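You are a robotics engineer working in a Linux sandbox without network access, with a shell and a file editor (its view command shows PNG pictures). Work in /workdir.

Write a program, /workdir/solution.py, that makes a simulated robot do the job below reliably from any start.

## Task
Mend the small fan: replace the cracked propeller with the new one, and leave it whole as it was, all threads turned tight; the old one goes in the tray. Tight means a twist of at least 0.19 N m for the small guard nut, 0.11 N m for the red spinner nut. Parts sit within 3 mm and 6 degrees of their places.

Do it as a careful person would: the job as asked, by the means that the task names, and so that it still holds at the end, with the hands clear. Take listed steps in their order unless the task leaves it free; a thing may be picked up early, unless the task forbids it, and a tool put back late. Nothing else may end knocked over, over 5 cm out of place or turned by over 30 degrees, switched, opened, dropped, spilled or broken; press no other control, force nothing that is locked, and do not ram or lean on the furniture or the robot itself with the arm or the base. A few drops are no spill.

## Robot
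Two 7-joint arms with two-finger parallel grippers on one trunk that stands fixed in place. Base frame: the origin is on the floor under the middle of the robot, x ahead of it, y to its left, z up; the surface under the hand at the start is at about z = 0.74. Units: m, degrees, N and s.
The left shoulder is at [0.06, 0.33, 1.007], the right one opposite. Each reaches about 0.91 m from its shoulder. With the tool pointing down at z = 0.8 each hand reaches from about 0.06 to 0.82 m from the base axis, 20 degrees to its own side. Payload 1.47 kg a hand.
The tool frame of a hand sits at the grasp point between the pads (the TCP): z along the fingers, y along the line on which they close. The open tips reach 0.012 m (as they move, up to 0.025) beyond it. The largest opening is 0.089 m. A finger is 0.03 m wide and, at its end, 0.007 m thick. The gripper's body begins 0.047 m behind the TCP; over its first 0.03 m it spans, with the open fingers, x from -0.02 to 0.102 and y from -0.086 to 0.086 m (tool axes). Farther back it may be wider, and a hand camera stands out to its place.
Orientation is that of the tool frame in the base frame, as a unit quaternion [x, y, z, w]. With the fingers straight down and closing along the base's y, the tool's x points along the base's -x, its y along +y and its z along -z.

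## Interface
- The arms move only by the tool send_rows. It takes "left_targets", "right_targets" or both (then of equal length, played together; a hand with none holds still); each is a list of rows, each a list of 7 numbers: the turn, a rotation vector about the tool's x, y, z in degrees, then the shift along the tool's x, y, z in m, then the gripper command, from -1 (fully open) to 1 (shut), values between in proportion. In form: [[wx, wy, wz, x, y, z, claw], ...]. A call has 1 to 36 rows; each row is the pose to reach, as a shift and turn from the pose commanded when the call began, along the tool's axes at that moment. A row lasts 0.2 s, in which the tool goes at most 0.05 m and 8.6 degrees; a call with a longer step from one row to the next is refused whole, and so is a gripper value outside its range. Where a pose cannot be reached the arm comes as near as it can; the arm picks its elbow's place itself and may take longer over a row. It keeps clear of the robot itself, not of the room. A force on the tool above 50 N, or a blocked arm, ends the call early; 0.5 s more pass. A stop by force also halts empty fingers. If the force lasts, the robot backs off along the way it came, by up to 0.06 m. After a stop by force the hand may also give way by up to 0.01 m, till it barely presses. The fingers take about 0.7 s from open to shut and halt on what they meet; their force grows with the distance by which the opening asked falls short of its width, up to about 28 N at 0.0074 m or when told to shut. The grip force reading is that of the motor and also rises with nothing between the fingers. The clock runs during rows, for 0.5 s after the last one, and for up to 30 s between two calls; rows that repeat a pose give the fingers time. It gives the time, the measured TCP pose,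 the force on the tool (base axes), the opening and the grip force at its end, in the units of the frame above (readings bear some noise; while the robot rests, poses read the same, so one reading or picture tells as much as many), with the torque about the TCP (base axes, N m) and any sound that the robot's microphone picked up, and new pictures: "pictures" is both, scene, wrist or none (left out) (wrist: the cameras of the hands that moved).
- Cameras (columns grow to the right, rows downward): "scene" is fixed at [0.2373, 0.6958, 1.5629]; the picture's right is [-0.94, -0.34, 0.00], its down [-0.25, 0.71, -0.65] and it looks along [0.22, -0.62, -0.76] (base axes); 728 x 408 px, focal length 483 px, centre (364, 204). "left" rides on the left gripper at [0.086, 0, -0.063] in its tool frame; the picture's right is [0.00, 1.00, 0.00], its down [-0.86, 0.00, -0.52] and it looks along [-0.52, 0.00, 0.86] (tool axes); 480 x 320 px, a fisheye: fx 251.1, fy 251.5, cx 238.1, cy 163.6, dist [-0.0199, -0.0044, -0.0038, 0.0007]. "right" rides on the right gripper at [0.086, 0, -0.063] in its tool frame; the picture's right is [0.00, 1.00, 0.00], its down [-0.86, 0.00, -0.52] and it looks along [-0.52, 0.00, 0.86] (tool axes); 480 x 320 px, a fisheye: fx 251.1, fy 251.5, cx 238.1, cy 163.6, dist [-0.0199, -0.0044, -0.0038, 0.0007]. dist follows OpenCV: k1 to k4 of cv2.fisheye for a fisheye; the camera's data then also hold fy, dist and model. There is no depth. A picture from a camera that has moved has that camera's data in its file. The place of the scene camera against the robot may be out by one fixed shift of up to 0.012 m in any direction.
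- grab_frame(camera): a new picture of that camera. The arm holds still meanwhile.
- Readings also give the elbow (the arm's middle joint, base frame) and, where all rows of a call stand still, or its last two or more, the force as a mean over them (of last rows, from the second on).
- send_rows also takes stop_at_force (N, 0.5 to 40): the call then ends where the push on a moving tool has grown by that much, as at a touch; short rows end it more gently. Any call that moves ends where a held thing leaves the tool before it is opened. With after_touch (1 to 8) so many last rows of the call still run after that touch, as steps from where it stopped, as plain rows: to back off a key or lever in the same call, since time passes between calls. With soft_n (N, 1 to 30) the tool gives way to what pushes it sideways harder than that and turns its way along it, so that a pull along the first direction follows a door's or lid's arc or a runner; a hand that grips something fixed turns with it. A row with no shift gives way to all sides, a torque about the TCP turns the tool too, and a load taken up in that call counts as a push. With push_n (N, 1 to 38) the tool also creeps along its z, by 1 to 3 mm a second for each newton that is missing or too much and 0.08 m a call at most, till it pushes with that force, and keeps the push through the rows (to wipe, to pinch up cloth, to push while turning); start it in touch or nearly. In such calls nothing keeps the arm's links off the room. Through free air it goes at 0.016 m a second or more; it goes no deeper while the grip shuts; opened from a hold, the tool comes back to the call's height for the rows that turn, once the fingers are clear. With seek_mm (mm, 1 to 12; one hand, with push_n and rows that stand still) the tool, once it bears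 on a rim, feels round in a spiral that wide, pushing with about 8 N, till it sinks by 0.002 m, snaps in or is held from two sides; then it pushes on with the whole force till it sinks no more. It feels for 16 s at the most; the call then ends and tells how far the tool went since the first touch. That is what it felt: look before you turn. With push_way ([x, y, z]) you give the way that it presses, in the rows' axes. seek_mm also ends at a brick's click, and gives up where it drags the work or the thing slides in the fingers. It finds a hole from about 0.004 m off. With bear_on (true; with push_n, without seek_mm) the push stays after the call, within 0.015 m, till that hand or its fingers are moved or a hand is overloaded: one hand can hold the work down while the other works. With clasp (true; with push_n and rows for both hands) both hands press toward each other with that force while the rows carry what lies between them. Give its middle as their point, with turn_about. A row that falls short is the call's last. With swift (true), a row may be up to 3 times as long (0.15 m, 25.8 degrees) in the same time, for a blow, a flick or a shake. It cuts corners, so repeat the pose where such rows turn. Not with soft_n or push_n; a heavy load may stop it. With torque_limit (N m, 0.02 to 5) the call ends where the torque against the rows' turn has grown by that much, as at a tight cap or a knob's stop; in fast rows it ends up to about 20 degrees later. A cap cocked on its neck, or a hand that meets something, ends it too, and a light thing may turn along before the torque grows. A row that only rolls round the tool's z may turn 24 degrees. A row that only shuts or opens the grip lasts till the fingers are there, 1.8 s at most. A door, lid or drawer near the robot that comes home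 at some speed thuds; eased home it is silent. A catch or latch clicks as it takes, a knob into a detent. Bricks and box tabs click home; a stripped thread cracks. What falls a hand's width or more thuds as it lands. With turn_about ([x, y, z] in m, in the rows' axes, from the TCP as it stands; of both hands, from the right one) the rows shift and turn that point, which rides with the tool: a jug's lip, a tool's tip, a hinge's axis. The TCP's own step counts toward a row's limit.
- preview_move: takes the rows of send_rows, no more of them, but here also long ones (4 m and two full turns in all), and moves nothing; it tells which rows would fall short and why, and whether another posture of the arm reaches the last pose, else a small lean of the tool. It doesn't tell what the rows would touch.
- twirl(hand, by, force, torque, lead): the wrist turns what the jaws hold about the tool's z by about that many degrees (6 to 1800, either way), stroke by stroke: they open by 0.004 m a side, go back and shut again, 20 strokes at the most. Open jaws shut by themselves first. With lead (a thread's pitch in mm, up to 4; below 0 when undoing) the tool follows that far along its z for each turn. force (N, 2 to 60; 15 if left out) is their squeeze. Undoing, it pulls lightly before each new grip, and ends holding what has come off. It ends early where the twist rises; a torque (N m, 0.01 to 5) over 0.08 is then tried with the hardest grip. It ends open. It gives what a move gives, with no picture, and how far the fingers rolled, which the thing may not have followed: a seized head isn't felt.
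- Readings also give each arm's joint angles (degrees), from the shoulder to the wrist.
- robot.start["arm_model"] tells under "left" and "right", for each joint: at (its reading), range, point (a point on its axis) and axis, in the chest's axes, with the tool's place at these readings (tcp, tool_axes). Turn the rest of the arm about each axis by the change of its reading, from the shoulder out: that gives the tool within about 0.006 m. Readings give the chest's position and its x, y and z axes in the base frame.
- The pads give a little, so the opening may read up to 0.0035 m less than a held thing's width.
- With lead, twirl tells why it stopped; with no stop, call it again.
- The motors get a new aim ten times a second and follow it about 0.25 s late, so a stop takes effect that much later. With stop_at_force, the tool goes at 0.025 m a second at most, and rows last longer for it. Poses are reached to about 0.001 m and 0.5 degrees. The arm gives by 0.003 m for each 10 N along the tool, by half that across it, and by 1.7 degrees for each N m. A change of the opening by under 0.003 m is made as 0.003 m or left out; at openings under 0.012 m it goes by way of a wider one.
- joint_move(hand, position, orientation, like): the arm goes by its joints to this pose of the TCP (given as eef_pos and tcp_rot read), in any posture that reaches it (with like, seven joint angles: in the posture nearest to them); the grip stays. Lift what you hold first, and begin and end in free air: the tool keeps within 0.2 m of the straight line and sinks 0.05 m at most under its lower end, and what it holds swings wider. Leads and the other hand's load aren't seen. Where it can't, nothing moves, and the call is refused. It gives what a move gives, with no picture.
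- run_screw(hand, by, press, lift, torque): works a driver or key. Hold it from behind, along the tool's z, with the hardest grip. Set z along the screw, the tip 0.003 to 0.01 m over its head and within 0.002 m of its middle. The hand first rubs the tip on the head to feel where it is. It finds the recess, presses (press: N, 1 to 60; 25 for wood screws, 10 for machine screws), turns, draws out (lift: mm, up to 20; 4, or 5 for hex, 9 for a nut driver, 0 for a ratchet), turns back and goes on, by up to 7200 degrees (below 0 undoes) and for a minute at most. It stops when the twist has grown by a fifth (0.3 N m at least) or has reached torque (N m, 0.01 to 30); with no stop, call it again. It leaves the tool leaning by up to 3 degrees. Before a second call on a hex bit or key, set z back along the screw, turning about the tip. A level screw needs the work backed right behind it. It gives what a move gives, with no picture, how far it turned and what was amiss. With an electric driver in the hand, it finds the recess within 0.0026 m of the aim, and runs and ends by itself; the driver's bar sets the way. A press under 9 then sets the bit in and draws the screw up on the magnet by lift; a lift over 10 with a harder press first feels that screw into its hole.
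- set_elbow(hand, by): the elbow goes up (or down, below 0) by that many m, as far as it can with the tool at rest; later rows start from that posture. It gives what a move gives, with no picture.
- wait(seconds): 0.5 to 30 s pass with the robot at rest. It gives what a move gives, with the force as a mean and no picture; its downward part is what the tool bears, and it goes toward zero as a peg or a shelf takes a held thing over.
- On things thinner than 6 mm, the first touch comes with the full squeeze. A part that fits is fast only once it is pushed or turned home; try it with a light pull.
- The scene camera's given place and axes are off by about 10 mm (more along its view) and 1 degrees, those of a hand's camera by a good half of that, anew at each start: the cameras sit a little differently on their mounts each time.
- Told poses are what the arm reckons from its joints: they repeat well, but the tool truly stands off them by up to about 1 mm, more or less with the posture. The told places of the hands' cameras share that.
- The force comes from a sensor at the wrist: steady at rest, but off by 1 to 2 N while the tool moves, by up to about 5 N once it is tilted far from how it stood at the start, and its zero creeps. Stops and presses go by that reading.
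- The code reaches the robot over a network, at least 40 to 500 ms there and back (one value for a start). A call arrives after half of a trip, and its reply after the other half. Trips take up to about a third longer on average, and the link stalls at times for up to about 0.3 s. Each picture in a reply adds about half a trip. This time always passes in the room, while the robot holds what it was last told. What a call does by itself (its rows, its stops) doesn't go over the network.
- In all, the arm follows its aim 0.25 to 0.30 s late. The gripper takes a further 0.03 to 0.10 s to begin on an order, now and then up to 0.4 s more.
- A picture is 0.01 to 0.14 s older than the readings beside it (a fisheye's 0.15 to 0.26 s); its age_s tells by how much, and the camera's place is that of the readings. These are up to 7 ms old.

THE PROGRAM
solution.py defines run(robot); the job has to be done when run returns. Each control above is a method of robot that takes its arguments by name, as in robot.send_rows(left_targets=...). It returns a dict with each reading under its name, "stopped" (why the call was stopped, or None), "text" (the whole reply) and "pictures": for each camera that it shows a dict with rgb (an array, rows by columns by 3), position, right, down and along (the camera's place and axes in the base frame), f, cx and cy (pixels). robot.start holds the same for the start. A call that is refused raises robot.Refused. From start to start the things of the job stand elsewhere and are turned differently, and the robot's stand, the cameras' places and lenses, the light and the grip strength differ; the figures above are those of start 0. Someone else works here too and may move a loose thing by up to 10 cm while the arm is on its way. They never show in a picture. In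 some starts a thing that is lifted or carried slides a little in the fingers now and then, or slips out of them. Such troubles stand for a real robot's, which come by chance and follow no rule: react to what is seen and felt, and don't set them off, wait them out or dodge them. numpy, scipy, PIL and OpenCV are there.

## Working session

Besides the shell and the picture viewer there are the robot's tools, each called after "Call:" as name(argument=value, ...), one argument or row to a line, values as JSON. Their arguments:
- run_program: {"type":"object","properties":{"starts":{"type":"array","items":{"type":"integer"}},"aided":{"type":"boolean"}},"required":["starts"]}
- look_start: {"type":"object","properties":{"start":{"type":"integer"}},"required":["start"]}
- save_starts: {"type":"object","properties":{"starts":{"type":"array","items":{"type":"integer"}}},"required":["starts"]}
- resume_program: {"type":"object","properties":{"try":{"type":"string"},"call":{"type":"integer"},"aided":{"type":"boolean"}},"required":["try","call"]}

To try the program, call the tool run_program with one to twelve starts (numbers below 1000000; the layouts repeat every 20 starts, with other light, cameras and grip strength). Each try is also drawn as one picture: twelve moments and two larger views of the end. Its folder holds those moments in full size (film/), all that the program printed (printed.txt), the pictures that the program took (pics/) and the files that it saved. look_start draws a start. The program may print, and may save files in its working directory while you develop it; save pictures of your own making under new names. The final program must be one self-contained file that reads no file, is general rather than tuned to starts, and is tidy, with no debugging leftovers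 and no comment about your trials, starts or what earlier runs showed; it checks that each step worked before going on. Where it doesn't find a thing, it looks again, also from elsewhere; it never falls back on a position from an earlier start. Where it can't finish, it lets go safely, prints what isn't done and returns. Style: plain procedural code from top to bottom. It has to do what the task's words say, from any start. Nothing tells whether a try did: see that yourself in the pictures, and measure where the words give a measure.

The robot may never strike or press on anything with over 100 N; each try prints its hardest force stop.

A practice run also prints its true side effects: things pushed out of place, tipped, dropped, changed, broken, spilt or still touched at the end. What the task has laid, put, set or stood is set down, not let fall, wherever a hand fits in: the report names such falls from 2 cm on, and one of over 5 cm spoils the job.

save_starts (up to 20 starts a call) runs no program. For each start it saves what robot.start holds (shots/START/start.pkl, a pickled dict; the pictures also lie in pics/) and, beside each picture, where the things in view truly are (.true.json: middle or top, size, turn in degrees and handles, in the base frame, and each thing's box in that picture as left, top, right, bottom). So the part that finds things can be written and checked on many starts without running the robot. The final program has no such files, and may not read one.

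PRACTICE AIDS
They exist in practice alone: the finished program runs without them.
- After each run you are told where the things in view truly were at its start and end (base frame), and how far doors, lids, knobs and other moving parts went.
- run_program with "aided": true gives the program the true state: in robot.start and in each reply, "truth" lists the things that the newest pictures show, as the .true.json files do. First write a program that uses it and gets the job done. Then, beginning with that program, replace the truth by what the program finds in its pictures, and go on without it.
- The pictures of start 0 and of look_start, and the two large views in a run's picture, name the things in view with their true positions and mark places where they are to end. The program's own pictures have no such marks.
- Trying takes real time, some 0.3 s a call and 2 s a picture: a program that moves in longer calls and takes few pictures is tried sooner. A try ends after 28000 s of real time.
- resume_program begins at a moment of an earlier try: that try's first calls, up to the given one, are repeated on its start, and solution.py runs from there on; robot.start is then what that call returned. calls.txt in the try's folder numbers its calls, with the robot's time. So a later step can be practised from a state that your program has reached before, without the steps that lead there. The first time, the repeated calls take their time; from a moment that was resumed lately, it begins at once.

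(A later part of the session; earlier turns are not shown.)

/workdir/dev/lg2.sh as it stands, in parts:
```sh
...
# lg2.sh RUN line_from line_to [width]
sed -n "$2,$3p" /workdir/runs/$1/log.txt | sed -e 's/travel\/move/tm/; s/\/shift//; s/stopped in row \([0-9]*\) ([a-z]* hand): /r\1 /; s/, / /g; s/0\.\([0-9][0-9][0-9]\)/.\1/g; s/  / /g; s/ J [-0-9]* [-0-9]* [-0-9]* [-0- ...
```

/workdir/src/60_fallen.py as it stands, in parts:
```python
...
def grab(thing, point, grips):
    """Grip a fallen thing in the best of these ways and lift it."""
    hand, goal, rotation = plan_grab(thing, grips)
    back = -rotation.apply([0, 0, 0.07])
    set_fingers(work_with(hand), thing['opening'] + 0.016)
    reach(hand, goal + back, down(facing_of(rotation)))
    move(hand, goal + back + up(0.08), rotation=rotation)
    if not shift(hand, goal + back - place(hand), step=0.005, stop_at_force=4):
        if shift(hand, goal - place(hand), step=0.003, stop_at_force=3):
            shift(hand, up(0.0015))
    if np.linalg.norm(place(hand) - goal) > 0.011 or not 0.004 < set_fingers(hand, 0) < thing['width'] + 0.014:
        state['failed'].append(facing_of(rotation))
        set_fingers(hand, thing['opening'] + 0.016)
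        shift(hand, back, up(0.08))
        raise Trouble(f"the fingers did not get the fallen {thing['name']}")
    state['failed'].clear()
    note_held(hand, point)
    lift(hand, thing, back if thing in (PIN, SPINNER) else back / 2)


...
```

```bash
cd /workdir && n=$(grep -n "t=1715.8" runs/048_start508/log.txt | cut -d: -f1); sed -n "$((n-42)),$((n+22))p" runs/048_start508/log.txt | sed -e 's/fit_pins\/fit_pin\///; s/travel\/move/tm/; s/\/shift//; s/stopped in row \([0-9]*\) ([a-z]* hand): /r\1 /; s/, / /g; s/0\.\([0-9][0-9][0-9]\)/.\1/g; s/  / /g; s/ J [-0-9]* [-0-9]* [-0-9]* [-0-9]*//; s/set_fingers/sf/; s/ Tz [-0-9.]*//' | cut -c1-190; echo; grep -h "done: pin stands" runs/04*/log.txt | awk '{print $6, int($7*1000+0.5)}' | sort | uniq -c | tr '\n' ';'
```

```text
#603 t1634.3 R press_pin/press p [.4888 .1442 .9115] fac 119.7 tilt 0.3 F [0.9 -0.9 0.4] w 0.0 
#604 t1635.6 R press_pin/move p [.4892 .1449 .9191] fac 119.7 tilt 0.1 F [0.7 -0.5 0.1] w 0.0 
#605 t1638.0 R press_pin/lower p [.4888 .145 .9116] fac 119.7 tilt 0.1 F [0.4 -1.5 0.8] w 0.0 ['r6 TOUCH']
PRINT t=1638.0 done: pin pressed True -.0002
#606 t1639.5 R press_pin p [.4886 .1448 .9408] fac 119.8 tilt 0.1 F [0.3 -1.1 -0.7] w 0.0 
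#607 t1641.1 R take_from_block/work_with/rest/reach/move p [.4886 .1441 1.0492] fac 119.8 tilt 0.1 F [0.9 -0.8 -0.8] w 0.0 
#608 t1643.9 R take_from_block/work_with/rest/reach joint_move p [.2992 -.5298 1.0888] fac 32.0 tilt 0.3 F [0.8 -1.0 -0.2] w 0.0 
#609 t1645.2 L take_from_block/grip_pin/sf p [.3001 .5296 1.0891] fac 12.4 tilt 0.2 F [-0.1 -0.9 0.6] w .0209 
#610 t1649.0 L take_from_block/grip_pin/reach joint_move p [.3955 -.114 1.0491] fac -90.7 tilt 1.8 F [-0.1 -1.3 0.3] w .0209 
#611 t1651.2 L take_from_block/grip_pin/sight/view_from/tm p [.3955 -.1155 .9691] fac -90.6 tilt 2.0 F [0.1 -1.0 0.4] w .0209 
#612 t1654.1 L take_from_block/grip_pin/sight/view_from/tm p [.3952 -.1148 .9299] fac -90.0 tilt 2.0 F [-0.1 -0.9 1.0] w .0209 
#613 pic p089 left take_from_block/grip_pin/sight/view_from/look
#614 t1661.7 L take_from_block/grip_pin/move p [.3949 -.1527 .8006] fac -90.5 tilt 1.9 F [0.1 -1.1 0.6] w .0209 
#615 t1663.9 L take_from_block/grip_pin/lower p [.3953 -.154 .7864] fac -90.5 tilt 1.9 F [0.0 -1.4 0.4] w .0209 
#616 t1665.8 L take_from_block/grip_pin/lower p [.3942 -.1541 .782] fac -90.5 tilt 1.9 F [-0.3 -1.4 0.6] w .0209 ['r4 TOUCH']
#617 t1668.0 L take_from_block/grip_pin/sf p [.3944 -.154 .7825] fac -90.5 tilt 2.1 F [1.2 -3.3 1.6] w .0151 
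#618 t1670.5 L take_from_block p [.3951 -.1536 .8016] fac -90.5 tilt 1.9 F [-0.2 -1.2 0.6] w .0151 
#619 t1675.8 L fit_pins/fit_pin p [.706 -.0683 .8933] fac -33.3 tilt 14.0 F [0.0 -1.0 0.1] w .0151 
#620 t1678.1 L fit_pins/fit_pin p [.6998 .0128 .9404] fac -7.2 tilt 6.1 F [0.1 -1.3 0.1] w .0148 
#621 t1679.9 L insert_pin/move p [.6862 0.03 .9418] fac -0.4 tilt 2.8 F [0.0 -1.1 0.7] w .0148 
#622 pic p090 left insert_pin/look
#623 t1682.0 L insert_pin/move p [.6866 .0305 .9278] fac -0.3 tilt 2.2 F [-0.2 -1.4 0.5] w .0148 
#624 t1683.8 L insert_pin/feel_into/lower p [.6859 .0304 .9199] fac -0.3 tilt 2.2 F [0.3 -1.3 0.6] w .0148 
#625 t1687.1 L insert_pin/feel_into/lower p [.686 .0298 .9119] fac -0.3 tilt 2.1 F [-0.1 -1.6 1.5] w .0148 ['r10 TOUCH']
#626 t1688.7 L press p [.6861 .0298 .9119] fac -0.3 tilt 2.3 F [-1.1 -0.8 4.2] w .0148 
#627 t1690.2 L press p [.6862 .0299 .9119] fac -0.4 tilt 2.4 F [-1.8 -1.1 7.3] w .0148 
#628 t1691.8 L press p [.6864 .0298 .9119] fac -0.5 tilt 2.4 F [-1.3 -0.6 10.5] w .0148 
#629 t1693.4 L press p [.6864 .0299 .9119] fac -0.5 tilt 2.7 F [-1.5 -0.9 13.4] w .0148 
#630 t1695.0 L press p [.6865 .0299 .9118] fac -0.5 tilt 2.8 F [-3.0 -0.3 17.2] w .0148 
#631 t1696.5 L press p [.6865 .0299 .9118] fac -0.4 tilt 2.9 F [-2.7 0.3 20.4] w .0148 
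#632 t1698.1 L press p [.6864 .0299 .9118] fac -0.5 tilt 3.3 F [-1.7 -0.3 22.6] w .0148 
#633 t1699.6 L press p [.6863 0.03 .9117] fac -0.5 tilt 3.5 F [-1.7 -0.4 25.5] w .0148 
#634 t1701.2 L press p [.6867 .0301 .9101] fac -0.5 tilt 3.7 F [0.0 -0.7 26.7] w .0148 
#635 t1702.7 L press p [.6865 .0301 .9078] fac -0.5 tilt 3.8 F [-0.9 -1.3 27.7] w .0148 
#636 t1704.2 L press p [.6862 .0302 .9045] fac -0.5 tilt 3.8 F [-1.0 -1.6 27.1] w .0148 
#637 t1705.8 L press p [.6863 .0301 .9036] fac -0.5 tilt 3.8 F [-1.1 -1.4 28.9] w .0148 
#638 t1708.3 L press p [.6877 .0305 .9031] fac -0.2 tilt 1.8 F [0.2 -1.6 1.3] w .0148 
#639 t1709.7 L let_go/sf p [.6875 .0307 .903] fac -0.2 tilt 1.8 F [0.1 -1.1 0.6] w .0212 
#640 t1711.2 L let_go p [.6873 .0308 .9288] fac -0.2 tilt 1.8 F [-0.1 -1.0 0.3] w .0212 
#641 t1712.5 L press_pin/sf p [.6873 .0303 .9297] fac -0.2 tilt 1.8 F [-0.3 -0.9 0.5] w 0.0 
#642 t1713.9 L press_pin/move p [.6902 0.03 .9261] fac -0.8 tilt 1.9 F [0.1 -1.2 0.4] w 0.0 
#643 t1715.8 L press_pin/lower p [.6903 .0308 .9213] fac -0.8 tilt 1.9 F [0.0 -1.1 1.4] w 0.0 ['r3 TOUCH']
PRINT t=1715.8 done: pin stands False .0076
#644 t1717.3 L press_pin/press p [.6903 .0305 .9208] fac -0.8 tilt 2.2 F [1.2 -0.8 3.8] w 0.0 
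#645 t1718.9 L press_pin/press p [.691 .0307 0.92] fac -0.8 tilt 2.2 F [1.4 -1.7 5.4] w 0.0 
#646 t1720.4 L press_pin/press p [.6918 .0307 .9192] fac -0.8 tilt 2.3 F [1.8 -1.0 7.2] w 0.0 
#647 t1722.0 L press_pin/press p [.6929 .0305 .9178] fac -0.8 tilt 2.5 F [2.5 -0.5 8.6] w 0.0 
#648 t1723.6 L press_pin/press p [.694 .0308 .9158] fac -0.8 tilt 2.7 F [3.0 -1.6 8.9] w 0.0 
#649 t1725.1 L press_pin/press p [.6964 .0317 .9082] fac -0.7 tilt 2.6 F [7.9 -1.5 4.6] w 0.0 
#650 t1726.5 L press_pin/press p [.6967 .0315 .9094] fac -0.8 tilt 2.1 F [2.6 -1.6 0.9] w 0.0 
#651 t1727.8 L press_pin/move p [.6888 .0307 .9214] fac -0.6 tilt 2.0 F [-0.2 -0.9 0.6] w 0.0 ['heard: thud']
#652 t1730.1 L press_pin/lower p [.6904 .0305 .9093] fac -0.6 tilt 2.0 F [-0.2 -0.9 0.5] w 0.0 
PRINT t=1730.1 done: pin pressed False -.0044
#653 t1731.7 L press_pin p [.6898 .0304 .9384] fac -0.6 tilt 2.0 F [0.0 -0.8 0.1] w 0.0 
#654 t1733.0 L grip_pin/sf p [.6899 .0304 .9394] fac -0.6 tilt 2.0 F [0.4 -0.9 0.4] w .0209 
#655 t1735.3 L grip_pin/reach/move p [.6901 .0301 1.0476] fac -0.9 tilt 11.9 F [0.3 -0.8 0.6] w .0209 
#656 t1737.6 L grip_pin/reach joint_move p [.6455 .0309 1.0487] fac -0.6 tilt 4.1 F [0.1 -1.2 0.2] w .0209 
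#657 t1739.6 L grip_pin/sight/view_from/tm p [.6441 .0307 .9713] fac -0.6 tilt 1.7 F [0.0 -1.0 0.7] w .0209 
#658 pic p091 left grip_pin/sight/view_from/look
#659 t1742.1 L grip_pin/sight/view_from/tm p [.6434 .0759 1.0315] fac -0.5 tilt 1.9 F [0.0 -0.9 0.4] w .0209 
#660 pic p092 left grip_pin/sight/view_from/look
#661 t1744.7 L grip_pin/sight/view_from/tm p [.6429 -.014 1.0311] fac -0.4 tilt 5.8 F [-0.1 -1.1 0.5] w .0209 
#662 pic p093 left grip_pin/sight/view_from/look
PRINT t=1744.7 a pin is not where it should be; trying again
#663 t1746.9 L fit_pins/recover_pin/upright_pin/sf p [.6429 -.0139 1.0311] fac -0.4 tilt 5.8 F [-0.3 -1.1 0.5] w .0601 

     46 False 1;     58 False 2;      6 False 3;      1 False 8;      3 True 0;
```

```bash
cd /workdir && ls src dev && wc -l src/*.py && cat src/40_handle.py
```

```text
dev:
build.sh
cam.py
e1.py
e2.py
e3.py
e4.py
e5.py
e6.py
e7.py
e8.py
e9.py
ed.py
ev1.py
ev2.py
ev3.py
ev4.py
ev5.py
ev6.py
ev7.py
ev8.py
events.py
f508.py
f508b.py
final_045.py
final_047.py
inhand.py
lay.py
lg.sh
lg2.sh
lib.py
lint.py
m1.py
m2.py
mk.sh
off.py
s25.py
sets.py
sheet.py
sp1.py
sp2.py
sp3.py
sp4.py
t1.py
t2.py
t3.py
t4.py
t5.py
t6.py
t7.py
t8.py
t9.py
tr.py
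x1.py
x10.py
x11.py
x12.py
x2.py
x3.py
x4.py
x5.py
x6.py
x7.py
x8.py
x9.py

src:
10_base.py
20_vision.py
30_find.py
40_handle.py
50_steps.py
60_fallen.py
80_run.py
90_dev.py
  396 src/10_base.py
  149 src/20_vision.py
  307 src/30_find.py
  316 src/40_handle.py
  159 src/50_steps.py
  478 src/60_fallen.py
   75 src/80_run.py
   47 src/90_dev.py
 1927 total
# ---------------------------------------------------------------- handling

def note_held(hand, top):
    """The shut fingers centre a thing between them; along them it stays where it was seen."""
    state['held'] = attitude(hand).inv().apply(top - place(hand)) * [1, 0, 1]
    state['taken'] = place(hand), attitude(hand)


def held_top(hand):
    return place(hand) + attitude(hand).apply(state['held'])


def check_held(hand, thing):
    if reading(hand, 'opening') < thing['width'] - 0.006:
        raise Slipped(f"the {thing['name']} slipped out")


def let_go(hand, thing, rise=0.035):
    set_fingers(hand, thing['opening'])
    shift(hand, up(0.012), up(rise - 0.012), step=0.012)


def put_back(hand):
    """Leave what the hand holds where it was taken, or where it is if it does not come free, and draw back."""
    if state['opening'][hand] == 0 and reading(hand, 'opening') > 0.003 and 'taken' in state:
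        point, rotation = state.pop('taken')
        if apart(place(hand), point) > 0.01 and not shift(hand, up(0.05), step=0.005, stop_at_force=8):
            travel(hand, point + up(0.05), rotation, HIGH)
        touch(hand, point[2] - 0.005)
        set_fingers(hand, reading(hand, 'opening') + 0.012)
    if place(hand)[2] < state['table'] + CLEAR:
        shift(hand, attitude(hand).apply([0, 0, -0.05]), stop_at_force=8)


def attempt(step, recover=None, again=False):
    """Do a step, anew after any trouble.

    A thing that slips away, or is missed time after time, is recovered; with `again` the step is then redone.
    """
    action = step
    for number in range(10):
        try:
            action()
            if action is step or not again:
                return
            action = step
        except Missing:
            raise
        except Trouble as trouble:
            print(f'{trouble}; trying again')
            if recover and (isinstance(trouble, Slipped) or (action is step and number >= 2)):
                state['lost'], action = place(state['hand']), recover
            with suppress(Trouble):
                put_back(state['hand'])
    raise Trouble('too many tries have failed')


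def grip(hand, thing, top):
    """From just above, take a round thing by its upper end and note where that sits in the tool's frame."""
    if lower(hand, top + up(thing['above']), step=0.003) and place(hand)[2] > top[2] + thing['above'] + 0.004:
        shift(hand, up(0.02))
        raise Trouble(f"the fingers came down on the {thing['name']}")
    if abs(set_fingers(hand, 0) - thing['width']) > 0.003:
        let_go(hand, thing)
        raise Trouble(f"the fingers did not close on the {thing['name']}")
    note_held(hand, top)


def take(hand, thing, top, facing):
    """Grip a thing whose place is well known."""
    set_fingers(hand, thing['opening'])
    reach(hand, top, down(facing))
    move(hand, top + up(0.04), rotation=down(facing))
    grip(hand, thing, top)


def pick(hand, thing, top, facing):
    """Look closely at a thing that should be at `top` and grip it."""
    if beside_fan(top) and hand_gap(top, facing) < 0.002:
        raise Slipped(f"the {thing['name']} lies too near the fan")
    rotation = down(facing)
    set_fingers(hand, thing['opening'])
    reach(hand, top, rotation)
    top, _ = sight(hand, thing['mark'], top, rotation, [0.02, 0, 0.06], 0.012)
    if top is None:
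        raise Trouble(f"the {thing['name']} is not where it was seen")
    move(hand, level(top, place(hand)[2] - 0.01), top + up(0.04), rotation=rotation)
    grip(hand, thing, top)


def lift(hand, thing, way=up(0.04)):
    """Lift the held thing and, if it lay low beside the fan, draw it out from under the rim."""
    off = place(hand) - state['fan'][hand]
    out = max(0, 0.15 + thing['radius'] - apart(off + way, 0)) if off[2] < 0.11 else 0
    shift(hand, way, out * unit(bearing(off)), step=0.008)


def carry(hand, thing, top, rotation, height):
    """Take the held thing, by way of the TCP height given, to where its top is at `top`."""
    travel(hand, top - rotation.apply(state['held']), rotation, height, step=0.03, hold=2)
    check_held(hand, thing)


def set_down(hand, thing, foot, rotation, height):
    """Stand the held thing on the spot and note where its top is; False, still holding it, if it stays too high."""
    top = foot + up(thing['height'])
    carry(hand, thing, top + up(0.05), rotation, height)
    if not touch(hand, place(hand)[2] - 0.06, step=0.003):
        raise Trouble(f"nothing was felt under the {thing['name']}")
    if held_top(hand)[2] > top[2] + 0.013:
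        check_held(hand, thing)
        return False
    state['at'][thing['name']] = level(held_top(hand), top[2])
    let_go(hand, thing)
    return True


def feel_into(hand, aim, depth):
    """Find a hole by touch and enter it `depth` deep. With the TCP at `aim` the held thing should just meet its mouth.

    The highest touch marks the rim, so a thing that has slid down in the fingers is allowed for.
    """
    facing = facing_of(attitude(hand))
    rim = aim[2]
    for number, (x, y) in enumerate(((0, 0), (2.5, 0), (-2.5, 0), (0, 0), (0, 2), (0, -2), (5, 0), (-5, 0),
                                     (2.5, 2), (2.5, -2), (-2.5, 2), (-2.5, -2), (7.5, 0), (-7.5, 0), (0, 0))):
        spot = level(aim + (x * unit(facing) + y * unit(facing + 90)) / 1000, rim)
        if number:
            shift(hand, up(rim + 0.009 - place(hand)[2]), step=0.004)
        lower(hand, spot, depth + 0.002, step=0.001)
        rim = max(rim, place(hand)[2])
        if place(hand)[2] > rim - depth:
            press(hand, 8, rim - depth - 0.0005, stride=0.002)
        if place(hand)[2] < rim - depth:
            return
    shift(hand, up(0.02))
    raise Trouble('the hole was not felt')


def feel_height(hand, top, beyond=0.006):
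    """The height of a flat top, by a light touch with the shut fingers."""
    set_fingers(hand, 0)
    move(hand, top + up(TIP + np.clip(place(hand)[2] - top[2] - TIP, 0.014, 0.06)))
    lower(hand, top + up(TIP), beyond)
    height = place(hand)[2] - TIP
    shift(hand, up(0.03), step=0.015)
    return height


# ---------------------------------------------------------------- pins

PIN_INSET = 0.004           # a pin is held this far off the pads' middle, to keep them clear of the guard's wires


def way_round(hand, angle, lean, hole):
    """Poses from over a lug to over a hole of the block: round the fan, low, and with the camera turned outward."""
    fan = state['fan'][hand]
    turn = wrap(bearing(hole - fan) - angle)
    poses = []
    wound = winding(hand, fan + PIN_CIRCLE * unit(angle), angle)
    for part in np.linspace(0, 1, 21):
        radius = np.interp(part, [0, 0.15, 0.8, 1], [PIN_CIRCLE, 0.18, 0.18, apart(hole, fan)])
        point = fan + radius * unit(angle + turn * part) + up(np.interp(part, [0.15, 0.4], [0.2, 0.09]))
        wound = np.clip(wound + wrap(winding(hand, point, angle + turn * part) - wound), 14, 346)
        poses.append((point, within_reach(hand, point, down(facing_at(hand, point, wound), lean))))
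    row = bearing(state['holes'][2] - state['holes'][0])
    facing = min(row, row + 180, key=lambda facing: abs(winding(hand, hole, facing) - wound))
    return poses + [(point, down(facing, lean))]


def plan_pin(angle, hole):
    """Which hand takes the pin at this lug, how it leans to reach it and which way it goes to the block."""
    for lean in range(0, 32, 2):
        for hand in (RIGHT, LEFT):
            over = state['fan'][hand] + (PIN_CIRCLE + PIN_INSET) * unit(angle) + up(0.195)
            if (span(hand, over, down(angle, lean)) <= MOST_SPAN and abs(winding(hand, over, angle) - 180) < 166
                    and span(hand, hole + up(0.06), down(0)) <= MOST_SPAN):
                home = state['fan'][hand] + PIN_CIRCLE * unit(angle) + up(TAB_TOP + PIN_HEAD)
                way = way_round(hand, angle, lean, hole)
                return dict(hand=hand, angle=angle, lean=lean, home=home, hole=hole, way=way)
    raise Trouble('a pin is out of reach')


def grip_pin(hand, top, rotation, depth, beyond):
    """Look closely at a pin that should stand at `top` and grip its head, `depth` deep or as deep as it goes."""
    set_fingers(hand, PIN['opening'])
    reach(hand, top - rotation.apply([0.035, 0, 0.08]), rotation)
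    top, _ = sight(hand, PIN_MARK, top, rotation, [0.035, 0, 0.08], 0.008)
    if top is None:
        raise Slipped('a pin is not where it should be')
    goal = top - up(depth) + PIN_INSET * unit(facing_of(rotation)) - rotation.apply([0, 0, TIP])
    move(hand, level(goal, place(hand)[2] - 0.02), goal + up(0.02), rotation=rotation, step=0.03)
    lower(hand, goal, beyond)
    if place(hand)[2] > goal[2] + depth - 0.005 or abs(set_fingers(hand, 0) - PIN['width']) > 0.002:
        let_go(hand, PIN)
        raise Trouble('the fingers did not get a pin')
    note_held(hand, top)
    return top


def insert_pin(hand, mouth, rotation, depth, trust):
    """From above a hole, feel the held pin's shank into it; `trust` is the weight of the hole as now seen."""
    move(hand, mouth + up(0.054) - rotation.apply(state['held']), rotation=rotation, step=0.02, hold=2)
    seen = find_round(look(hand), HOLE_MARK, mouth, 0.006)
    check_held(hand, PIN)
    if seen is not None:
        mouth = mouth + trust * (seen - mouth)
    aim = mouth + up(PIN_HEAD + PIN_SHANK) - rotation.apply(state['held'])
    move(hand, aim + up(0.014), rotation=rotation, step=0.01)
    check_held(hand, PIN)
    feel_into(hand, aim, depth)


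def stand_pin(hand, pin, rotation, trust):
    """Leave the held pin standing in its hole of the block."""
    insert_pin(hand, pin['hole'], rotation, 0.004, trust)
    touch(hand, place(hand)[2] - 0.012, force=5)
    let_go(hand, dict(PIN, opening=0.03), 0.05)
    top = pin['hole'] + up(PIN_HEAD)
    if sight(hand, PIN_MARK, top, rotation, rotation.inv().apply(top - place(hand)), 0.005)[0] is None:
        raise Slipped('a pin does not stand in the block')


def park_pin(pin, top=None):
    """Draw a pin out of its lug and stand it in the block; `top` is given if it stands loose on the lug."""
    hand = work_with(pin['hand'])
    seen = grip_pin(hand, pin['home'] if top is None else top, down(pin['angle'], pin['lean']),
                    TAB_TOP + PIN_HEAD - LUG_TOP, 0.003)
    if top is None:
        pin.update(home=seen, grip=place(hand))
    shift(hand, up(0.036), step=0.003)
    check_held(hand, PIN)
    follow(hand, pin['way'][1:])
    stand_pin(hand, pin, pin['way'][-1][1], 1.0)


def take_from_block(pin, top):
    hand = work_with(pin['hand'])
    depth = PIN_HEAD - 0.0012 - (FINGER_HALF + PIN_INSET) * np.sin(np.radians(pin['lean']))
    grip_pin(hand, top, pin['way'][-1][1], depth, 0)
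    shift(hand, up(0.02), step=0.005)
    return hand


def press_pin(pin, snapped):
    """Press the pin's head with the shut fingers unless it is home; True if it is then as low as it was at first."""
    hand, rotation = pin['hand'], down(pin['angle'], pin['lean'])
    set_fingers(hand, 0)
    inset = min(PIN_INSET + 0.002 * pin['lean'], FINGER_HALF - 0.002)
    goal = pin['home'] + inset * unit(pin['angle']) - rotation.apply([0, 0, TIP])
    goal += up(min(FINGER_HALF, inset + PIN_RADIUS) * np.sin(np.radians(pin['lean'])))
    move(hand, goal + up(0.013), rotation=rotation, hold=1)
    lower(hand, goal, 0.004)
    print('done: pin stands', snapped, place(hand)[2] - goal[2])
    if not snapped or place(hand)[2] > goal[2] + 0.001:
        snapped = press(hand, 38, goal[2] - 0.003)
        move(hand, goal + up(0.008), rotation=rotation, hold=1)
        lower(hand, goal, 0.004)
    proud = place(hand)[2] - goal[2]
    print('done: pin pressed', snapped, proud)
    shift(hand, up(0.03), step=0.01)
    return -0.003 < proud < (0.002 if snapped else 0.001)


def fit_pin(pin):
    """Fetch a pin from the block and press it home in its lug."""
    hand = take_from_block(pin, pin['hole'] + up(PIN_HEAD))
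    follow(hand, pin['way'][:0:-1])
    rotation = down(pin['angle'], pin['lean'])
    insert_pin(hand, pin['home'] - up(PIN_HEAD), rotation, 0.0022, 0.6)
    snapped = press(hand, 30, pin['home'][2] - rotation.apply(state['held'])[2] + 0.0015)
    let_go(hand, PIN, 0.026)
    for _ in range(3):
        if press_pin(pin, snapped):
            return
        grip_pin(hand, pin['home'] + up(0.005), rotation, 0.011, 0)
        let_go(hand, PIN, 0.026)
    raise Trouble('a pin did not go home')


# ---------------------------------------------------------------- threads

def twirl(hand, thing, **options):
    text = take_reply(state['robot'].twirl(hand=hand, **options))['text']
    state['opening'][hand] = 0 if 'still held' in text else thing['opening']
    return text


def unscrew(hand):
    for _ in range(6):
        if 'still held' in twirl(hand, SPINNER, by=-1500, force=28, lead=-1):
            return
    raise Trouble('the spinner nut did not come off')


def withstands(hand, twist):
    """Whether the nut between the fingers stands up to this twist within a few degrees."""
    set_fingers(hand, 0)
    zero = reading(hand, 'torque')[2]
    for _ in range(6):
        send(hand, [[0, 0, 0.5, 0, 0, 0]] * 3)
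        if reading(hand, 'torque')[2] - zero > twist:
            return True
    return False


def tighten(hand, nut):
    """Run the nut down and make sure that it is tighter than asked."""
    for _ in range(7):
        text = twirl(hand, nut, by=1500, force=20, lead=1, torque=1.4 * nut['twist'])
        if 'rose to the torque' in text and withstands(hand, 1.3 * nut['twist']):
            return
    let_go(hand, nut)
    raise Trouble(f"the {nut['name']} did not get tight")
```

```bash
cd /workdir && cat src/50_steps.py
```

```text
# ---------------------------------------------------------------- guard, nuts and propellers

def seat_guard(hand, rotation):
    """Lower the held guard onto the fan, turned a little to and fro until its tabs drop into the lugs, and let go."""
    seat = state['fan'][hand] + up(BADGE_TOP)
    carry(hand, GUARD, seat + up(0.025), rotation, 0.268)
    for turn in 1.2 * np.array([0, 1, 2, 3, -1, -2, -3, 4, 5, -4, -5, 0]):
        turned = spin(turn) * rotation
        aim = seat - turned.apply(state['held'])
        move(hand, aim + up(0.018), rotation=turned, hold=1)
        lower(hand, aim, 0.005, force=4)
        if place(hand)[2] < aim[2] + 0.003:
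            break
    let_go(hand, GUARD)


def take_guard_off():
    """Lift the front guard by its boss and lay it on a free part of the table."""
    hand = work_with(LEFT)
    state['spot'] = spot_for_guard(hand)
    facing = state['lugs'][0] + 300
    take(hand, GUARD, state['fan'][hand] + up(BADGE_TOP), facing)
    shift(hand, up(0.015), step=0.004)
    if not set_down(hand, GUARD, state['spot'], down(facing), 0.268):
        seat_guard(hand, down(facing))
        raise Trouble('something was in the way of the front guard')


def take_spinner_off(height=None):
    """Unscrew the spinner nut and stand it on the table; `height` is that of its top if it is not down on the hub."""
    hand = work_with(RIGHT)
    fan = state['fan'][hand]
    spot = spot_for_spinner(hand)
    take(hand, SPINNER, level(fan, height or fan[2] + SPINNER_FOOT + SPINNER_HEIGHT), facing_at(hand, fan, 180))
    unscrew(hand)
    shift(hand, up(0.015), step=0.005)
    for _ in range(3):
        if set_down(hand, SPINNER, spot, down(best_facing(hand, spot, np.arange(0, 360, 15))), 0.215):
            return
        spot = spot_for_spinner(hand)
    raise Trouble('there is no room for the spinner nut')


def take_old_propeller_off():
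    """Draw the cracked propeller off the shaft and lay it in the tray."""
    hand = work_with(RIGHT)
    fan = state['fan'][hand]
    state['tray'] = locate_tray(hand)
    foot, facing = spot_in_tray(hand)
    hub = fan + up(HUB_FOOT + HUB_HEIGHT)
    state['blades'] = blade_turn(view_from(hand, hub, down(facing_at(hand, fan, 100)), [0, 0, 0.14]), 'red', hub)
    take(hand, OLD_PROPELLER, hub, best_facing(hand, hub, state['blades'] + THIRDS))
    shift(hand, up(0.05), step=0.006)
    if not set_down(hand, OLD_PROPELLER, foot, down(facing), 0.235):
        let_go(hand, OLD_PROPELLER)
        raise Slipped('the cracked propeller did not go down into the tray')


def check_tray():
    """Make sure that the old propeller lies flat on the tray's floor, and note its tape, which looks like a pin."""
    hand = work_with(RIGHT)
    hub = state['at'][OLD_PROPELLER['name']]
    state['tray'] = locate_tray(hand)
    rotation = down(bearing(hub - state['fan'][hand]))
    reach(hand, hub, rotation)
    top, picture = sight(hand, BORE_MARK, hub, rotation, [0.02, 0, 0.1], 0.015)
    if top is None or within_tray(top) < 0.075 or abs(feel_height(hand, top) - hub[2]) > 0.003:
        raise Slipped('the cracked propeller does not lie flat in the tray')
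    state['decoys'] = [(find_tape(picture, top), 0.033)]
    print('done: tape', state['decoys'][0][0])


def tighten_guard_nut():
    hand = work_with(RIGHT)
    fan = state['fan'][hand]
    take(hand, GUARD_NUT, fan + up(GUARD_NUT_TOP), facing_at(hand, fan, 150))
    tighten(hand, GUARD_NUT)
    let_go(hand, GUARD_NUT, 0.09)


def hub_seated(hand):
    """Whether a propeller sits right down on the shaft, by a touch on its hub beside the shaft's end."""
    seat = state['fan'][hand] + up(HUB_FOOT + HUB_HEIGHT)
    return -0.0045 < feel_height(hand, seat + attitude(hand).apply([0, 0.019, 0]), 0.008) - seat[2] < 0.002


def fit_new_propeller():
    """Feel the new propeller onto the shaft, with its blades where the old ones were."""
    if state['fitted']:
        return
    hand = work_with(LEFT)
    fan = state['fan'][hand]
    hub, turn = locate_new_propeller(hand)
    state['at'].setdefault(NEW_PROPELLER['name'], hub)
    facing = best_facing(hand, hub, turn + np.arange(0, 360, 60))
    pick(hand, NEW_PROPELLER, hub, facing)
    lift(hand, NEW_PROPELLER)
    seat = fan + up(HUB_FOOT + HUB_HEIGHT)
    rotation = down(best_facing(hand, seat, facing + state['blades'] - turn + THIRDS))
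    mouth = fan + up(SHAFT_TOP + HUB_HEIGHT)
    carry(hand, NEW_PROPELLER, mouth + up(0.02), rotation, 0.235)
    feel_into(hand, mouth - rotation.apply(state['held']), 0.006)
    touch(hand, place(hand)[2] - 0.048, force=6, step=0.0025)
    let_go(hand, NEW_PROPELLER, 0.05)
    state['fitted'] = hub_seated(hand)
    if not state['fitted']:
        raise Slipped('the new propeller is not down on its seat')


def fit_spinner():
    """Feel the spinner nut onto the shaft, tighten it and check that it is down on the hub."""
    hand = work_with(RIGHT)
    fan = state['fan'][hand]
    top = locate_spinner(hand)
    facings = [facing for facing in range(0, 360, 15)
               if clearance(top + up(SPINNER['above']) + down(facing).apply(hand_points(SPINNER['opening']))).min() > 0]
    if not facings:
        raise Slipped('the spinner nut lies in a tight place')
    pick(hand, SPINNER, top, best_facing(hand, top, facings))
    lift(hand, SPINNER)
    rotation = down(facing_at(hand, fan, 150))
    mouth = fan + up(SHAFT_TOP + SPINNER_HEIGHT)
    carry(hand, SPINNER, mouth + up(0.018), rotation, 0.215)
    feel_into(hand, mouth - rotation.apply(state['held']), 0.0035)
    tighten(hand, SPINNER)
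    let_go(hand, SPINNER)
    top = fan + up(SPINNER_FOOT + SPINNER_HEIGHT)
    proud = feel_height(hand, top) - top[2]
    print('done: spinner proud by', proud)
    if abs(proud) > 0.002:
        raise Slipped('the spinner nut is not down on the hub')


def fit_guard():
    """Seat the front guard with its tabs in the lugs and check its height."""
    hand = work_with(LEFT)
    seat = state['fan'][hand] + up(BADGE_TOP)
    top, turn = locate_guard(hand)
    top = level(top, feel_height(hand, top))
    print('done: guard lies at', top - state['fan'][hand])
    lug = np.mean([wrap(bearing(pin['home'] - state['fan'][pin['hand']]) - pin['angle']) for pin in state['pins']])
    lug += state['lugs'][0]
    turn = wrap(turn - lug, 120)
    pick(hand, GUARD, top, lug + turn + 300)
    rotation = down(facing_of(attitude(hand)) - turn)
    lift(hand, GUARD)
    for tries_left in (2, 1, 0):
        seat_guard(hand, rotation)
        height = feel_height(hand, seat)
        print('done: guard proud by', height - seat[2])
        if height < seat[2] + 0.0013:
            return
        with suppress(Trouble):
            if tries_left:
                pick(hand, GUARD, level(seat, height), facing_of(rotation))
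                continue
        raise Slipped('the front guard is not down in its seat')
```

```bash
cd /workdir && cat src/10_base.py
```

```text
"""Mend the small fan: swap the cracked propeller for the new one and leave it whole and tight.

Everything is located with the two wrist cameras. Heights are found and checked by touch.
Lengths are in m, angles in degrees; the heights of parts are counted from the table top.
"""
from contextlib import suppress
from functools import partial
from itertools import product

import cv2
import numpy as np
from scipy.ndimage import map_coordinates
from scipy.optimize import least_squares
from scipy.spatial.transform import Rotation

LEFT, RIGHT = 'left', 'right'
SIDE = {LEFT: 1, RIGHT: -1}
OTHER = {LEFT: RIGHT, RIGHT: LEFT}
SHOULDER = {LEFT: np.array([0.06, 0.33, 1.007]), RIGHT: np.array([0.06, -0.33, 1.007])}
FULL_OPENING = 0.089
TIP = 0.0256                # from the TCP to the tips of the nearly shut fingers
FINGER_HALF = 0.015         # half the width of a finger
WRIST = 0.247               # from the wrist to the TCP
MOST_SPAN = 0.636           # from the shoulder to the wrist, the arm nearly straight
NOMINAL_TABLE = 0.74
LOW = 0.225                 # below this height the TCP comes down slowly, ready to stop
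CLEAR = 0.25                # height at which the TCP passes over the fan
HIGH = 0.31                 # height at which the arm may change its posture
THIRDS = np.array([0, 120, 240])

# The fan's parts.
BADGE_RADIUS, BADGE_TOP = 0.014, 0.190      # green disc on the front guard's boss
GUARD_RADIUS = 0.120
PIN_CIRCLE, TAB_TOP, LUG_TOP = 0.127, 0.1345, 0.138
PIN_RADIUS, PIN_HEAD, PIN_SHANK = 0.0075, 0.014, 0.012
HOLE_RADIUS, HOLE_PITCH, BLOCK_TOP = 0.0033, 0.032, 0.016
SPINNER_HEIGHT, SPINNER_FOOT = 0.018, 0.151
HUB_HEIGHT, HUB_FOOT = 0.034, 0.117
BORE_RADIUS, SHAFT_TOP = 0.0036, 0.1635
GUARD_NUT_TOP = 0.109
TAPE_CIRCLE = 0.064         # a strip of black tape sticks on one blade of the cracked propeller
TRAY_FLOOR, TRAY_RIM = 0.004, 0.030

WHITE = np.array([1.09, 1.02, 0.89])        # red, green and blue of a white part in usual indoor light

# How round things look: the colour measure in which they stand out, and rings of depth and radius.
BADGE_MARK = 'green', [(0, BADGE_RADIUS)]
BORE_MARK = 'dark', [(0, BORE_RADIUS)]
HOLE_MARK = 'dark', [(0, HOLE_RADIUS)]
PIN_MARK = 'black', [(0, PIN_RADIUS), (PIN_HEAD, PIN_RADIUS)]
SPINNER_MARK = 'red', [(0, 0.0108), (0.006, 0.0146), (SPINNER_HEIGHT, 0.0144)]

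# How the fingers take them: the TCP's height `above` the top, the `opening` before and the `width` in the grip.
# `twist` is the least that counts as tight, in N m. A thing that has fallen is searched for as far off as it may
# `roll`, between two `heights`, as a `patch` (colour measure, least and most width in pixels, usual strength)
# on a `ground` (colour measure, least value).
GUARD = dict(name='front guard', mark=BADGE_MARK, height=0.060, radius=0.137, above=0.0115, opening=0.050,
             width=0.040, roll=0.37, heights=(0.05, 0.23), patch=('pale', 9, 45, 0.6), ground=('pale', -0.2))
OVERTURNED_GUARD = dict(GUARD, heights=(0.013, 0.04), patch=('white', 15, 51, 1.0), ground=('warm', -1))
SPINNER = dict(name='spinner nut', mark=SPINNER_MARK, height=SPINNER_HEIGHT, radius=0.03, above=0.0098,
               opening=0.042, width=0.029, twist=0.11, roll=0.36, heights=(0.011, 0.19), patch=('red', 9, 41, 1.2),
               ground=('red', -0.3))
OLD_PROPELLER = dict(name='cracked propeller', mark=BORE_MARK, height=HUB_HEIGHT, radius=0.102, above=0.0135,
                     opening=0.056, width=0.0424, roll=0.2, heights=(0.03, 0.2), patch=('dark', 3, 13, 0.9),
                     ground=('warm', 0.35))
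NEW_PROPELLER = dict(OLD_PROPELLER, name='new propeller', patch=('dark', 3, 13, 0.7), ground=('green', 0.25))
GUARD_NUT = dict(name='guard nut', above=0.012, opening=0.062, width=0.049, twist=0.19)
PIN = dict(name='pin', mark=PIN_MARK, radius=0.03, opening=0.021, width=2 * PIN_RADIUS,
           roll=0.36, heights=(0.008, 0.026), patch=('sooty', 3, 21, 2.3), ground=('warm', 0.35))

state = {}                  # the robot, its last reply and all that has been found out so far


class Trouble(Exception):
    """A step did not work."""


class Slipped(Trouble):
    """A thing has left the fingers, or is not where they put it."""


class Missing(Trouble):
    """A fallen thing is nowhere to be seen."""


# ---------------------------------------------------------------- geometry

def unit(angle):
    angle = np.radians(angle)
    return np.stack([np.cos(angle), np.sin(angle), np.zeros_like(angle)], -1)


def up(height):
    return np.array([0.0, 0.0, height])


def level(point, z):
    return np.array([point[0], point[1], z])


def apart(a, b):
    return np.linalg.norm((np.asarray(a) - b)[..., :2], axis=-1)


def bearing(vector):
    return np.degrees(np.arctan2(vector[..., 1], vector[..., 0]))


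def wrap(angle, period=360):
    return (angle + period / 2) % period - period / 2


def spin(angle):
    return Rotation.from_euler('z', angle, degrees=True)


def down(facing, lean=0):
    """Fingers down, the camera on the side `facing`; with lean the fingers point to that side."""
    return spin(facing + 180) * Rotation.from_quat([0, 1, 0, 0]) * Rotation.from_euler('y', lean, degrees=True)


def facing_of(rotation):
    return bearing(rotation.apply([0, 1, 0])) + 90


def outward(hand, point):
    return bearing(point - SHOULDER[hand])


def winding(hand, point, facing):
    """How far the wrist is wound from its stop, 0 to 360, with the camera on the side `facing`."""
    return (SIDE[hand] * (facing - outward(hand, point)) + 180) % 360


def facing_at(hand, point, wound):
    return outward(hand, point) + SIDE[hand] * (wound - 180)


def span(hand, point, rotation):
    """How far the arm stretches, from shoulder to wrist, for this pose."""
    along = rotation.apply([0, 0, 1])
    arm = point - WRIST * along - SHOULDER[hand]
    across = arm - along * (arm @ along)
    return np.linalg.norm(arm - 0.076 * across / np.linalg.norm(across))


def within_reach(hand, point, rotation):
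    """The rotation, tipped away from the shoulder as far as the arm's length asks for."""
    axis = unit(outward(hand, point) - 90)
    for tip in range(45):
        tipped = Rotation.from_rotvec(axis * tip, degrees=True) * rotation
        if span(hand, point, tipped) <= MOST_SPAN:
            break
    return tipped


def can_hold(hand, point, rotation):
    """Whether the arm is long enough, with its wrist off the stops and clear of the trunk."""
    wrist = point - rotation.apply([0, 0, WRIST])
    return ((wrist[0] > 0.3 or SIDE[hand] * wrist[1] > -0.05) and span(hand, point, rotation) <= MOST_SPAN
            and abs(winding(hand, point, facing_of(rotation)) - 180) < 160)


# ---------------------------------------------------------------- room for the hand

def gap_to_fan(points):
    """How far the points stay from the fan's rim and lugs, seen from above."""
    fan = state['fan'][RIGHT]
    lugs = [apart(points, fan + PIN_CIRCLE * unit(angle)) - 0.017 for angle in state['lugs']]
    return np.min([apart(points, fan) - GUARD_RADIUS, *lugs], 0)


def hand_gap(point, facing):
    """How far the gripper and its camera stay from the fan, seen from above."""
    half = np.array([[0.12, 0.025], [0.075, 0.05], [0.03, 0.08], [0, 0.08], [-0.03, 0.08], [-0.035, 0.04], [-0.045, 0]])
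    ahead, aside = np.r_[half, half * [1, -1]].T
    return gap_to_fan(point + np.outer(ahead, unit(facing)) + np.outer(aside, unit(facing + 90))).min(-1)


def beside_fan(point):
    return point[2] < state['table'] + LUG_TOP - 0.02 and apart(point, state['fan'][RIGHT]) > 0.03


def within_tray(points):
    """How far points lie inside the tray's wall; outside it is below zero."""
    middle, turn, half = state['tray']
    return np.minimum(half[0] - np.abs((points - middle) @ unit(turn)),
                      half[1] - np.abs((points - middle) @ unit(turn + 90))) - 0.002


def hand_points(opening):
    """Points on the fingers, the gripper's body and its camera, in the tool's frame."""
    fingers = [(x, opening / 2 + y, z) for x in np.linspace(-FINGER_HALF, FINGER_HALF, 5)
               for y, z in ((0, TIP), (0.007, TIP), (0.012, 0.015), (0.015, -0.005))]
    body = [(x, y, z) for x in (-0.033, 0.033) for y in (0.015, 0.052) for z in np.arange(-0.05, -0.2, -0.02)]
    half = np.array([*fingers, *body, (0, opening / 2 + 0.048, -0.045), (-0.056, 0.015, -0.085),
                     (-0.056, 0.015, -0.12), (0.095, 0.015, -0.06), (0.11, 0.015, -0.08)])
    return np.r_[half, half * [1, -1, 1]]


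def clearance(points):
    """How far points stay from the fan, the tray's wall and the block."""
    height = points[..., 2] - state['table']
    return np.min([np.max([gap_to_fan(points), 0.08 - height, height - BADGE_TOP], 0),
                   np.maximum(np.abs(within_tray(points)) - 0.004, height - TRAY_RIM),
                   np.maximum(apart(points[..., None, :], state['holes']).min(-1) - 0.02, height - 0.03)], 0)


# ---------------------------------------------------------------- motion

def reading(hand, name):
    return np.array(state['now'][f'{hand}_{name}'], float)


def place(hand):
    return reading(hand, 'eef_pos')


def attitude(hand):
    return Rotation.from_quat(reading(hand, 'tcp_rot'))


def take_reply(reply):
    state['now'] = reply
    if 'left the tool' in reply['text']:
        raise Slipped('the held thing slipped out')
    return reply


def send(hand, rows, **options):
    """Play rows of turn and shift with the present gripper order; True if a guard ended them."""
    claw = 1 - 2 * state['opening'][hand] / FULL_OPENING
    rows = [[*map(float, row), claw] for row in rows]
    stopped = take_reply(state['robot'].send_rows(**{f'{hand}_targets': rows}, **options))['stopped']
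    guarded = 'stop_at_force' in options or 'torque_limit' in options
    if stopped and not (guarded and ('asked' in stopped or 'blocked' in stopped)):
        raise Trouble(stopped)
    return bool(stopped)


def follow(hand, poses, **options):
    """Play poses given in the base frame, with further rows put in where the tool turns too fast."""
    steps = [(place(hand), attitude(hand))]
    for point, rotation in poses:
        start, first = steps[-1]
        turn = (first.inv() * rotation).as_rotvec()
        count = int(np.degrees(np.linalg.norm(turn)) / 7.9) + 1
        steps += [(start + (point - start) * part, first * Rotation.from_rotvec(turn * part))
                  for part in np.arange(1, count + 1) / count]
    for first in range(1, len(steps), 22):
        here, back = place(hand), attitude(hand).inv()
        rows = [[*(back * rotation).as_rotvec(degrees=True), *back.apply(point - here)]
                for point, rotation in steps[first:first + 22]]
        if send(hand, rows, **options):
            raise Trouble('the hand met something on its way')


def wound_now(hand):
    wound = winding(hand, place(hand), facing_of(attitude(hand)))
    return wound + 360 * round((reading(hand, 'joint angles')[6] + 175 - wound) / 360)


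def best_facing(hand, point, choices):
    """Of these facings the one that keeps the wrist off its stops and the hand off the fan, with least turning."""
    def cost(facing):
        wound = winding(hand, point, facing)
        crowding = max(0, 0.03 - hand_gap(point, facing)) if beside_fan(point) else 0
        return 100 * max(0, abs(wound - 180) - 155) + 20000 * crowding + abs(wound - wound_now(hand))
    return min(choices, key=cost)


def move(hand, *points, rotation=None, step=0.04, hold=0):
    """Go through the points; the tool turns on the longest leg, the way round that the wrist allows."""
    start, first = place(hand), attitude(hand)
    last = first if rotation is None else rotation
    facing = facing_of(first)
    turn = wrap(facing_of(last) - facing)
    if rotation is not None:
        wound = winding(hand, points[-1], facing_of(last))
        turn += SIDE[hand] * 360 * round((wound - wound_now(hand) - SIDE[hand] * turn) / 360)
    tilt = (first.inv() * spin(-turn) * last).as_rotvec(degrees=True)
    legs = list(zip([start, *points], points))
    turning = int(np.argmax([apart(a, b) for a, b in legs]))
    poses = []
    for number, (a, b) in enumerate(legs):
        swing = np.hypot(turn, np.linalg.norm(tilt)) if number == turning else 0
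        count = int(np.ceil(max(1, np.linalg.norm(b - a) / step, swing / 7.5)))
        for part in np.arange(1, count + 1) / count:
            done = np.clip(number - turning + part, 0, 1)
            point = a + (b - a) * part
            turned = spin(turn * done) * first * Rotation.from_rotvec(tilt * done, degrees=True)
            poses.append((point, within_reach(hand, point, turned)))
    poses += poses[-1:] * hold
    low = [point[2] < min(start[2] - 0.005, state['table'] + LOW) for point, _ in poses]
    first_low = [*low, True].index(True)
    follow(hand, poses[:first_low])
    follow(hand, poses[first_low:], stop_at_force=10)


def reach(hand, point, rotation):
    """Go high over the point by the joints, which also puts the elbow back in its best place."""
    z = state['table'] + HIGH
    if place(hand)[2] < z - 0.01:
        move(hand, level(place(hand), z), step=0.048)
    over = level(point, max(z, point[2]))
    posture = [-SIDE[hand] * outward(hand, over), 20, 0, 90, 0, 80, winding(hand, over, facing_of(rotation)) - 180]
    rotation = within_reach(hand, over, rotation)
    for _ in range(2):
        try:
            take_reply(state['robot'].joint_move(hand=hand, position=over.tolist(), like=np.array(posture).tolist(),
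                                                 orientation=rotation.as_quat().tolist()))
            return
        except state['robot'].Refused:
            move(hand, over, rotation=rotation)


def travel(hand, point, rotation, height=CLEAR, step=0.04, hold=1):
    """Go to the point by way of the given height over the table."""
    here, z = place(hand), state['table'] + height
    over = level(point, max(z, point[2])) if apart(here, point) > 0.01 else point
    rise = [level(here, z)] if here[2] < z - 0.002 and apart(here, point) > 0.01 else []
    arrives = over[2] < point[2] + 0.002
    move(hand, *rise, over, rotation=rotation, step=step, hold=hold * arrives)
    if np.linalg.norm(place(hand) - over) > 0.005:
        reach(hand, point, rotation)
        arrives = False
    if not arrives:
        move(hand, point, rotation=rotation, step=step, hold=hold)


def shift(hand, *legs, step=0.01, **options):
    """Move along straight legs without turning; True if a guard ended the move."""
    steps = []
    for leg in legs:
        count = int(np.ceil(np.linalg.norm(leg) / step)) or 1
        steps += [attitude(hand).inv().apply(leg) / count] * count
    return any(send(hand, [[0, 0, 0, *to] for to in np.cumsum(steps[first:first + 36], 0)], **options)
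               for first in range(0, len(steps), 36))


def touch(hand, lowest, force=3.0, step=0.002):
    """Lower the TCP to `lowest` at most; True if it met something on the way."""
    return shift(hand, up(lowest - place(hand)[2]), step=step, stop_at_force=force)


def lower(hand, goal, beyond=0.0, force=3.0, step=0.002):
    """Feel down to the goal, and `beyond` it, correcting sideways on the way; True if it met something."""
    if place(hand)[2] > goal[2] + 0.008:
        way = goal + up(0.005) - place(hand)
        if shift(hand, level(way, -0.002), up(way[2] + 0.002), step=0.003, stop_at_force=force):
            return True
    way = goal - place(hand)
    return shift(hand, level(way, way[2] / 2), up(way[2] / 2 - beyond), step=step, stop_at_force=force)


def press(hand, force, lowest, stride=0.003):
    """Push straight down, giving way sideways, until the force or the height is reached or something snaps in.

    The hand then eases off without lifting. Returns whether there was a snap.
    """
    zero, back, aim = reading(hand, 'wrist_force'), attitude(hand).inv(), place(hand)
    snapped = False
    for _ in range(18):
        push = reading(hand, 'wrist_force') - zero
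        if snapped or place(hand)[2] < lowest or (push[2] > force and apart(push, 0) < 0.2 * force):
            break
        step = level(0.0003 * push, 0 if push[2] > force else -stride)
        aim += step
        blocked = send(hand, [[0, 0, 0, *back.apply(step)]] * 3, stop_at_force=30)
        snapped = 'snap' in state['now']['text']
        if blocked:
            break
    shift(hand, place(hand) - aim, step=0.004)
    return snapped


def set_fingers(hand, opening):
    state['opening'][hand] = opening
    send(hand, [[0] * 6])
    return float(reading(hand, 'opening'))


def rest(hand):
    """Take the hand aside, out of the other one's way."""
    aside = np.array([0.30, SIDE[hand] * 0.53, state['table'] + 0.35])
    if apart(place(hand), aside) > 0.03:
        reach(hand, aside, down(facing_at(hand, aside, np.clip(wound_now(hand), 60, 300))))


def work_with(hand):
    """Make room for this hand."""
    rest(OTHER[hand])
    state['hand'] = hand
    return hand
```

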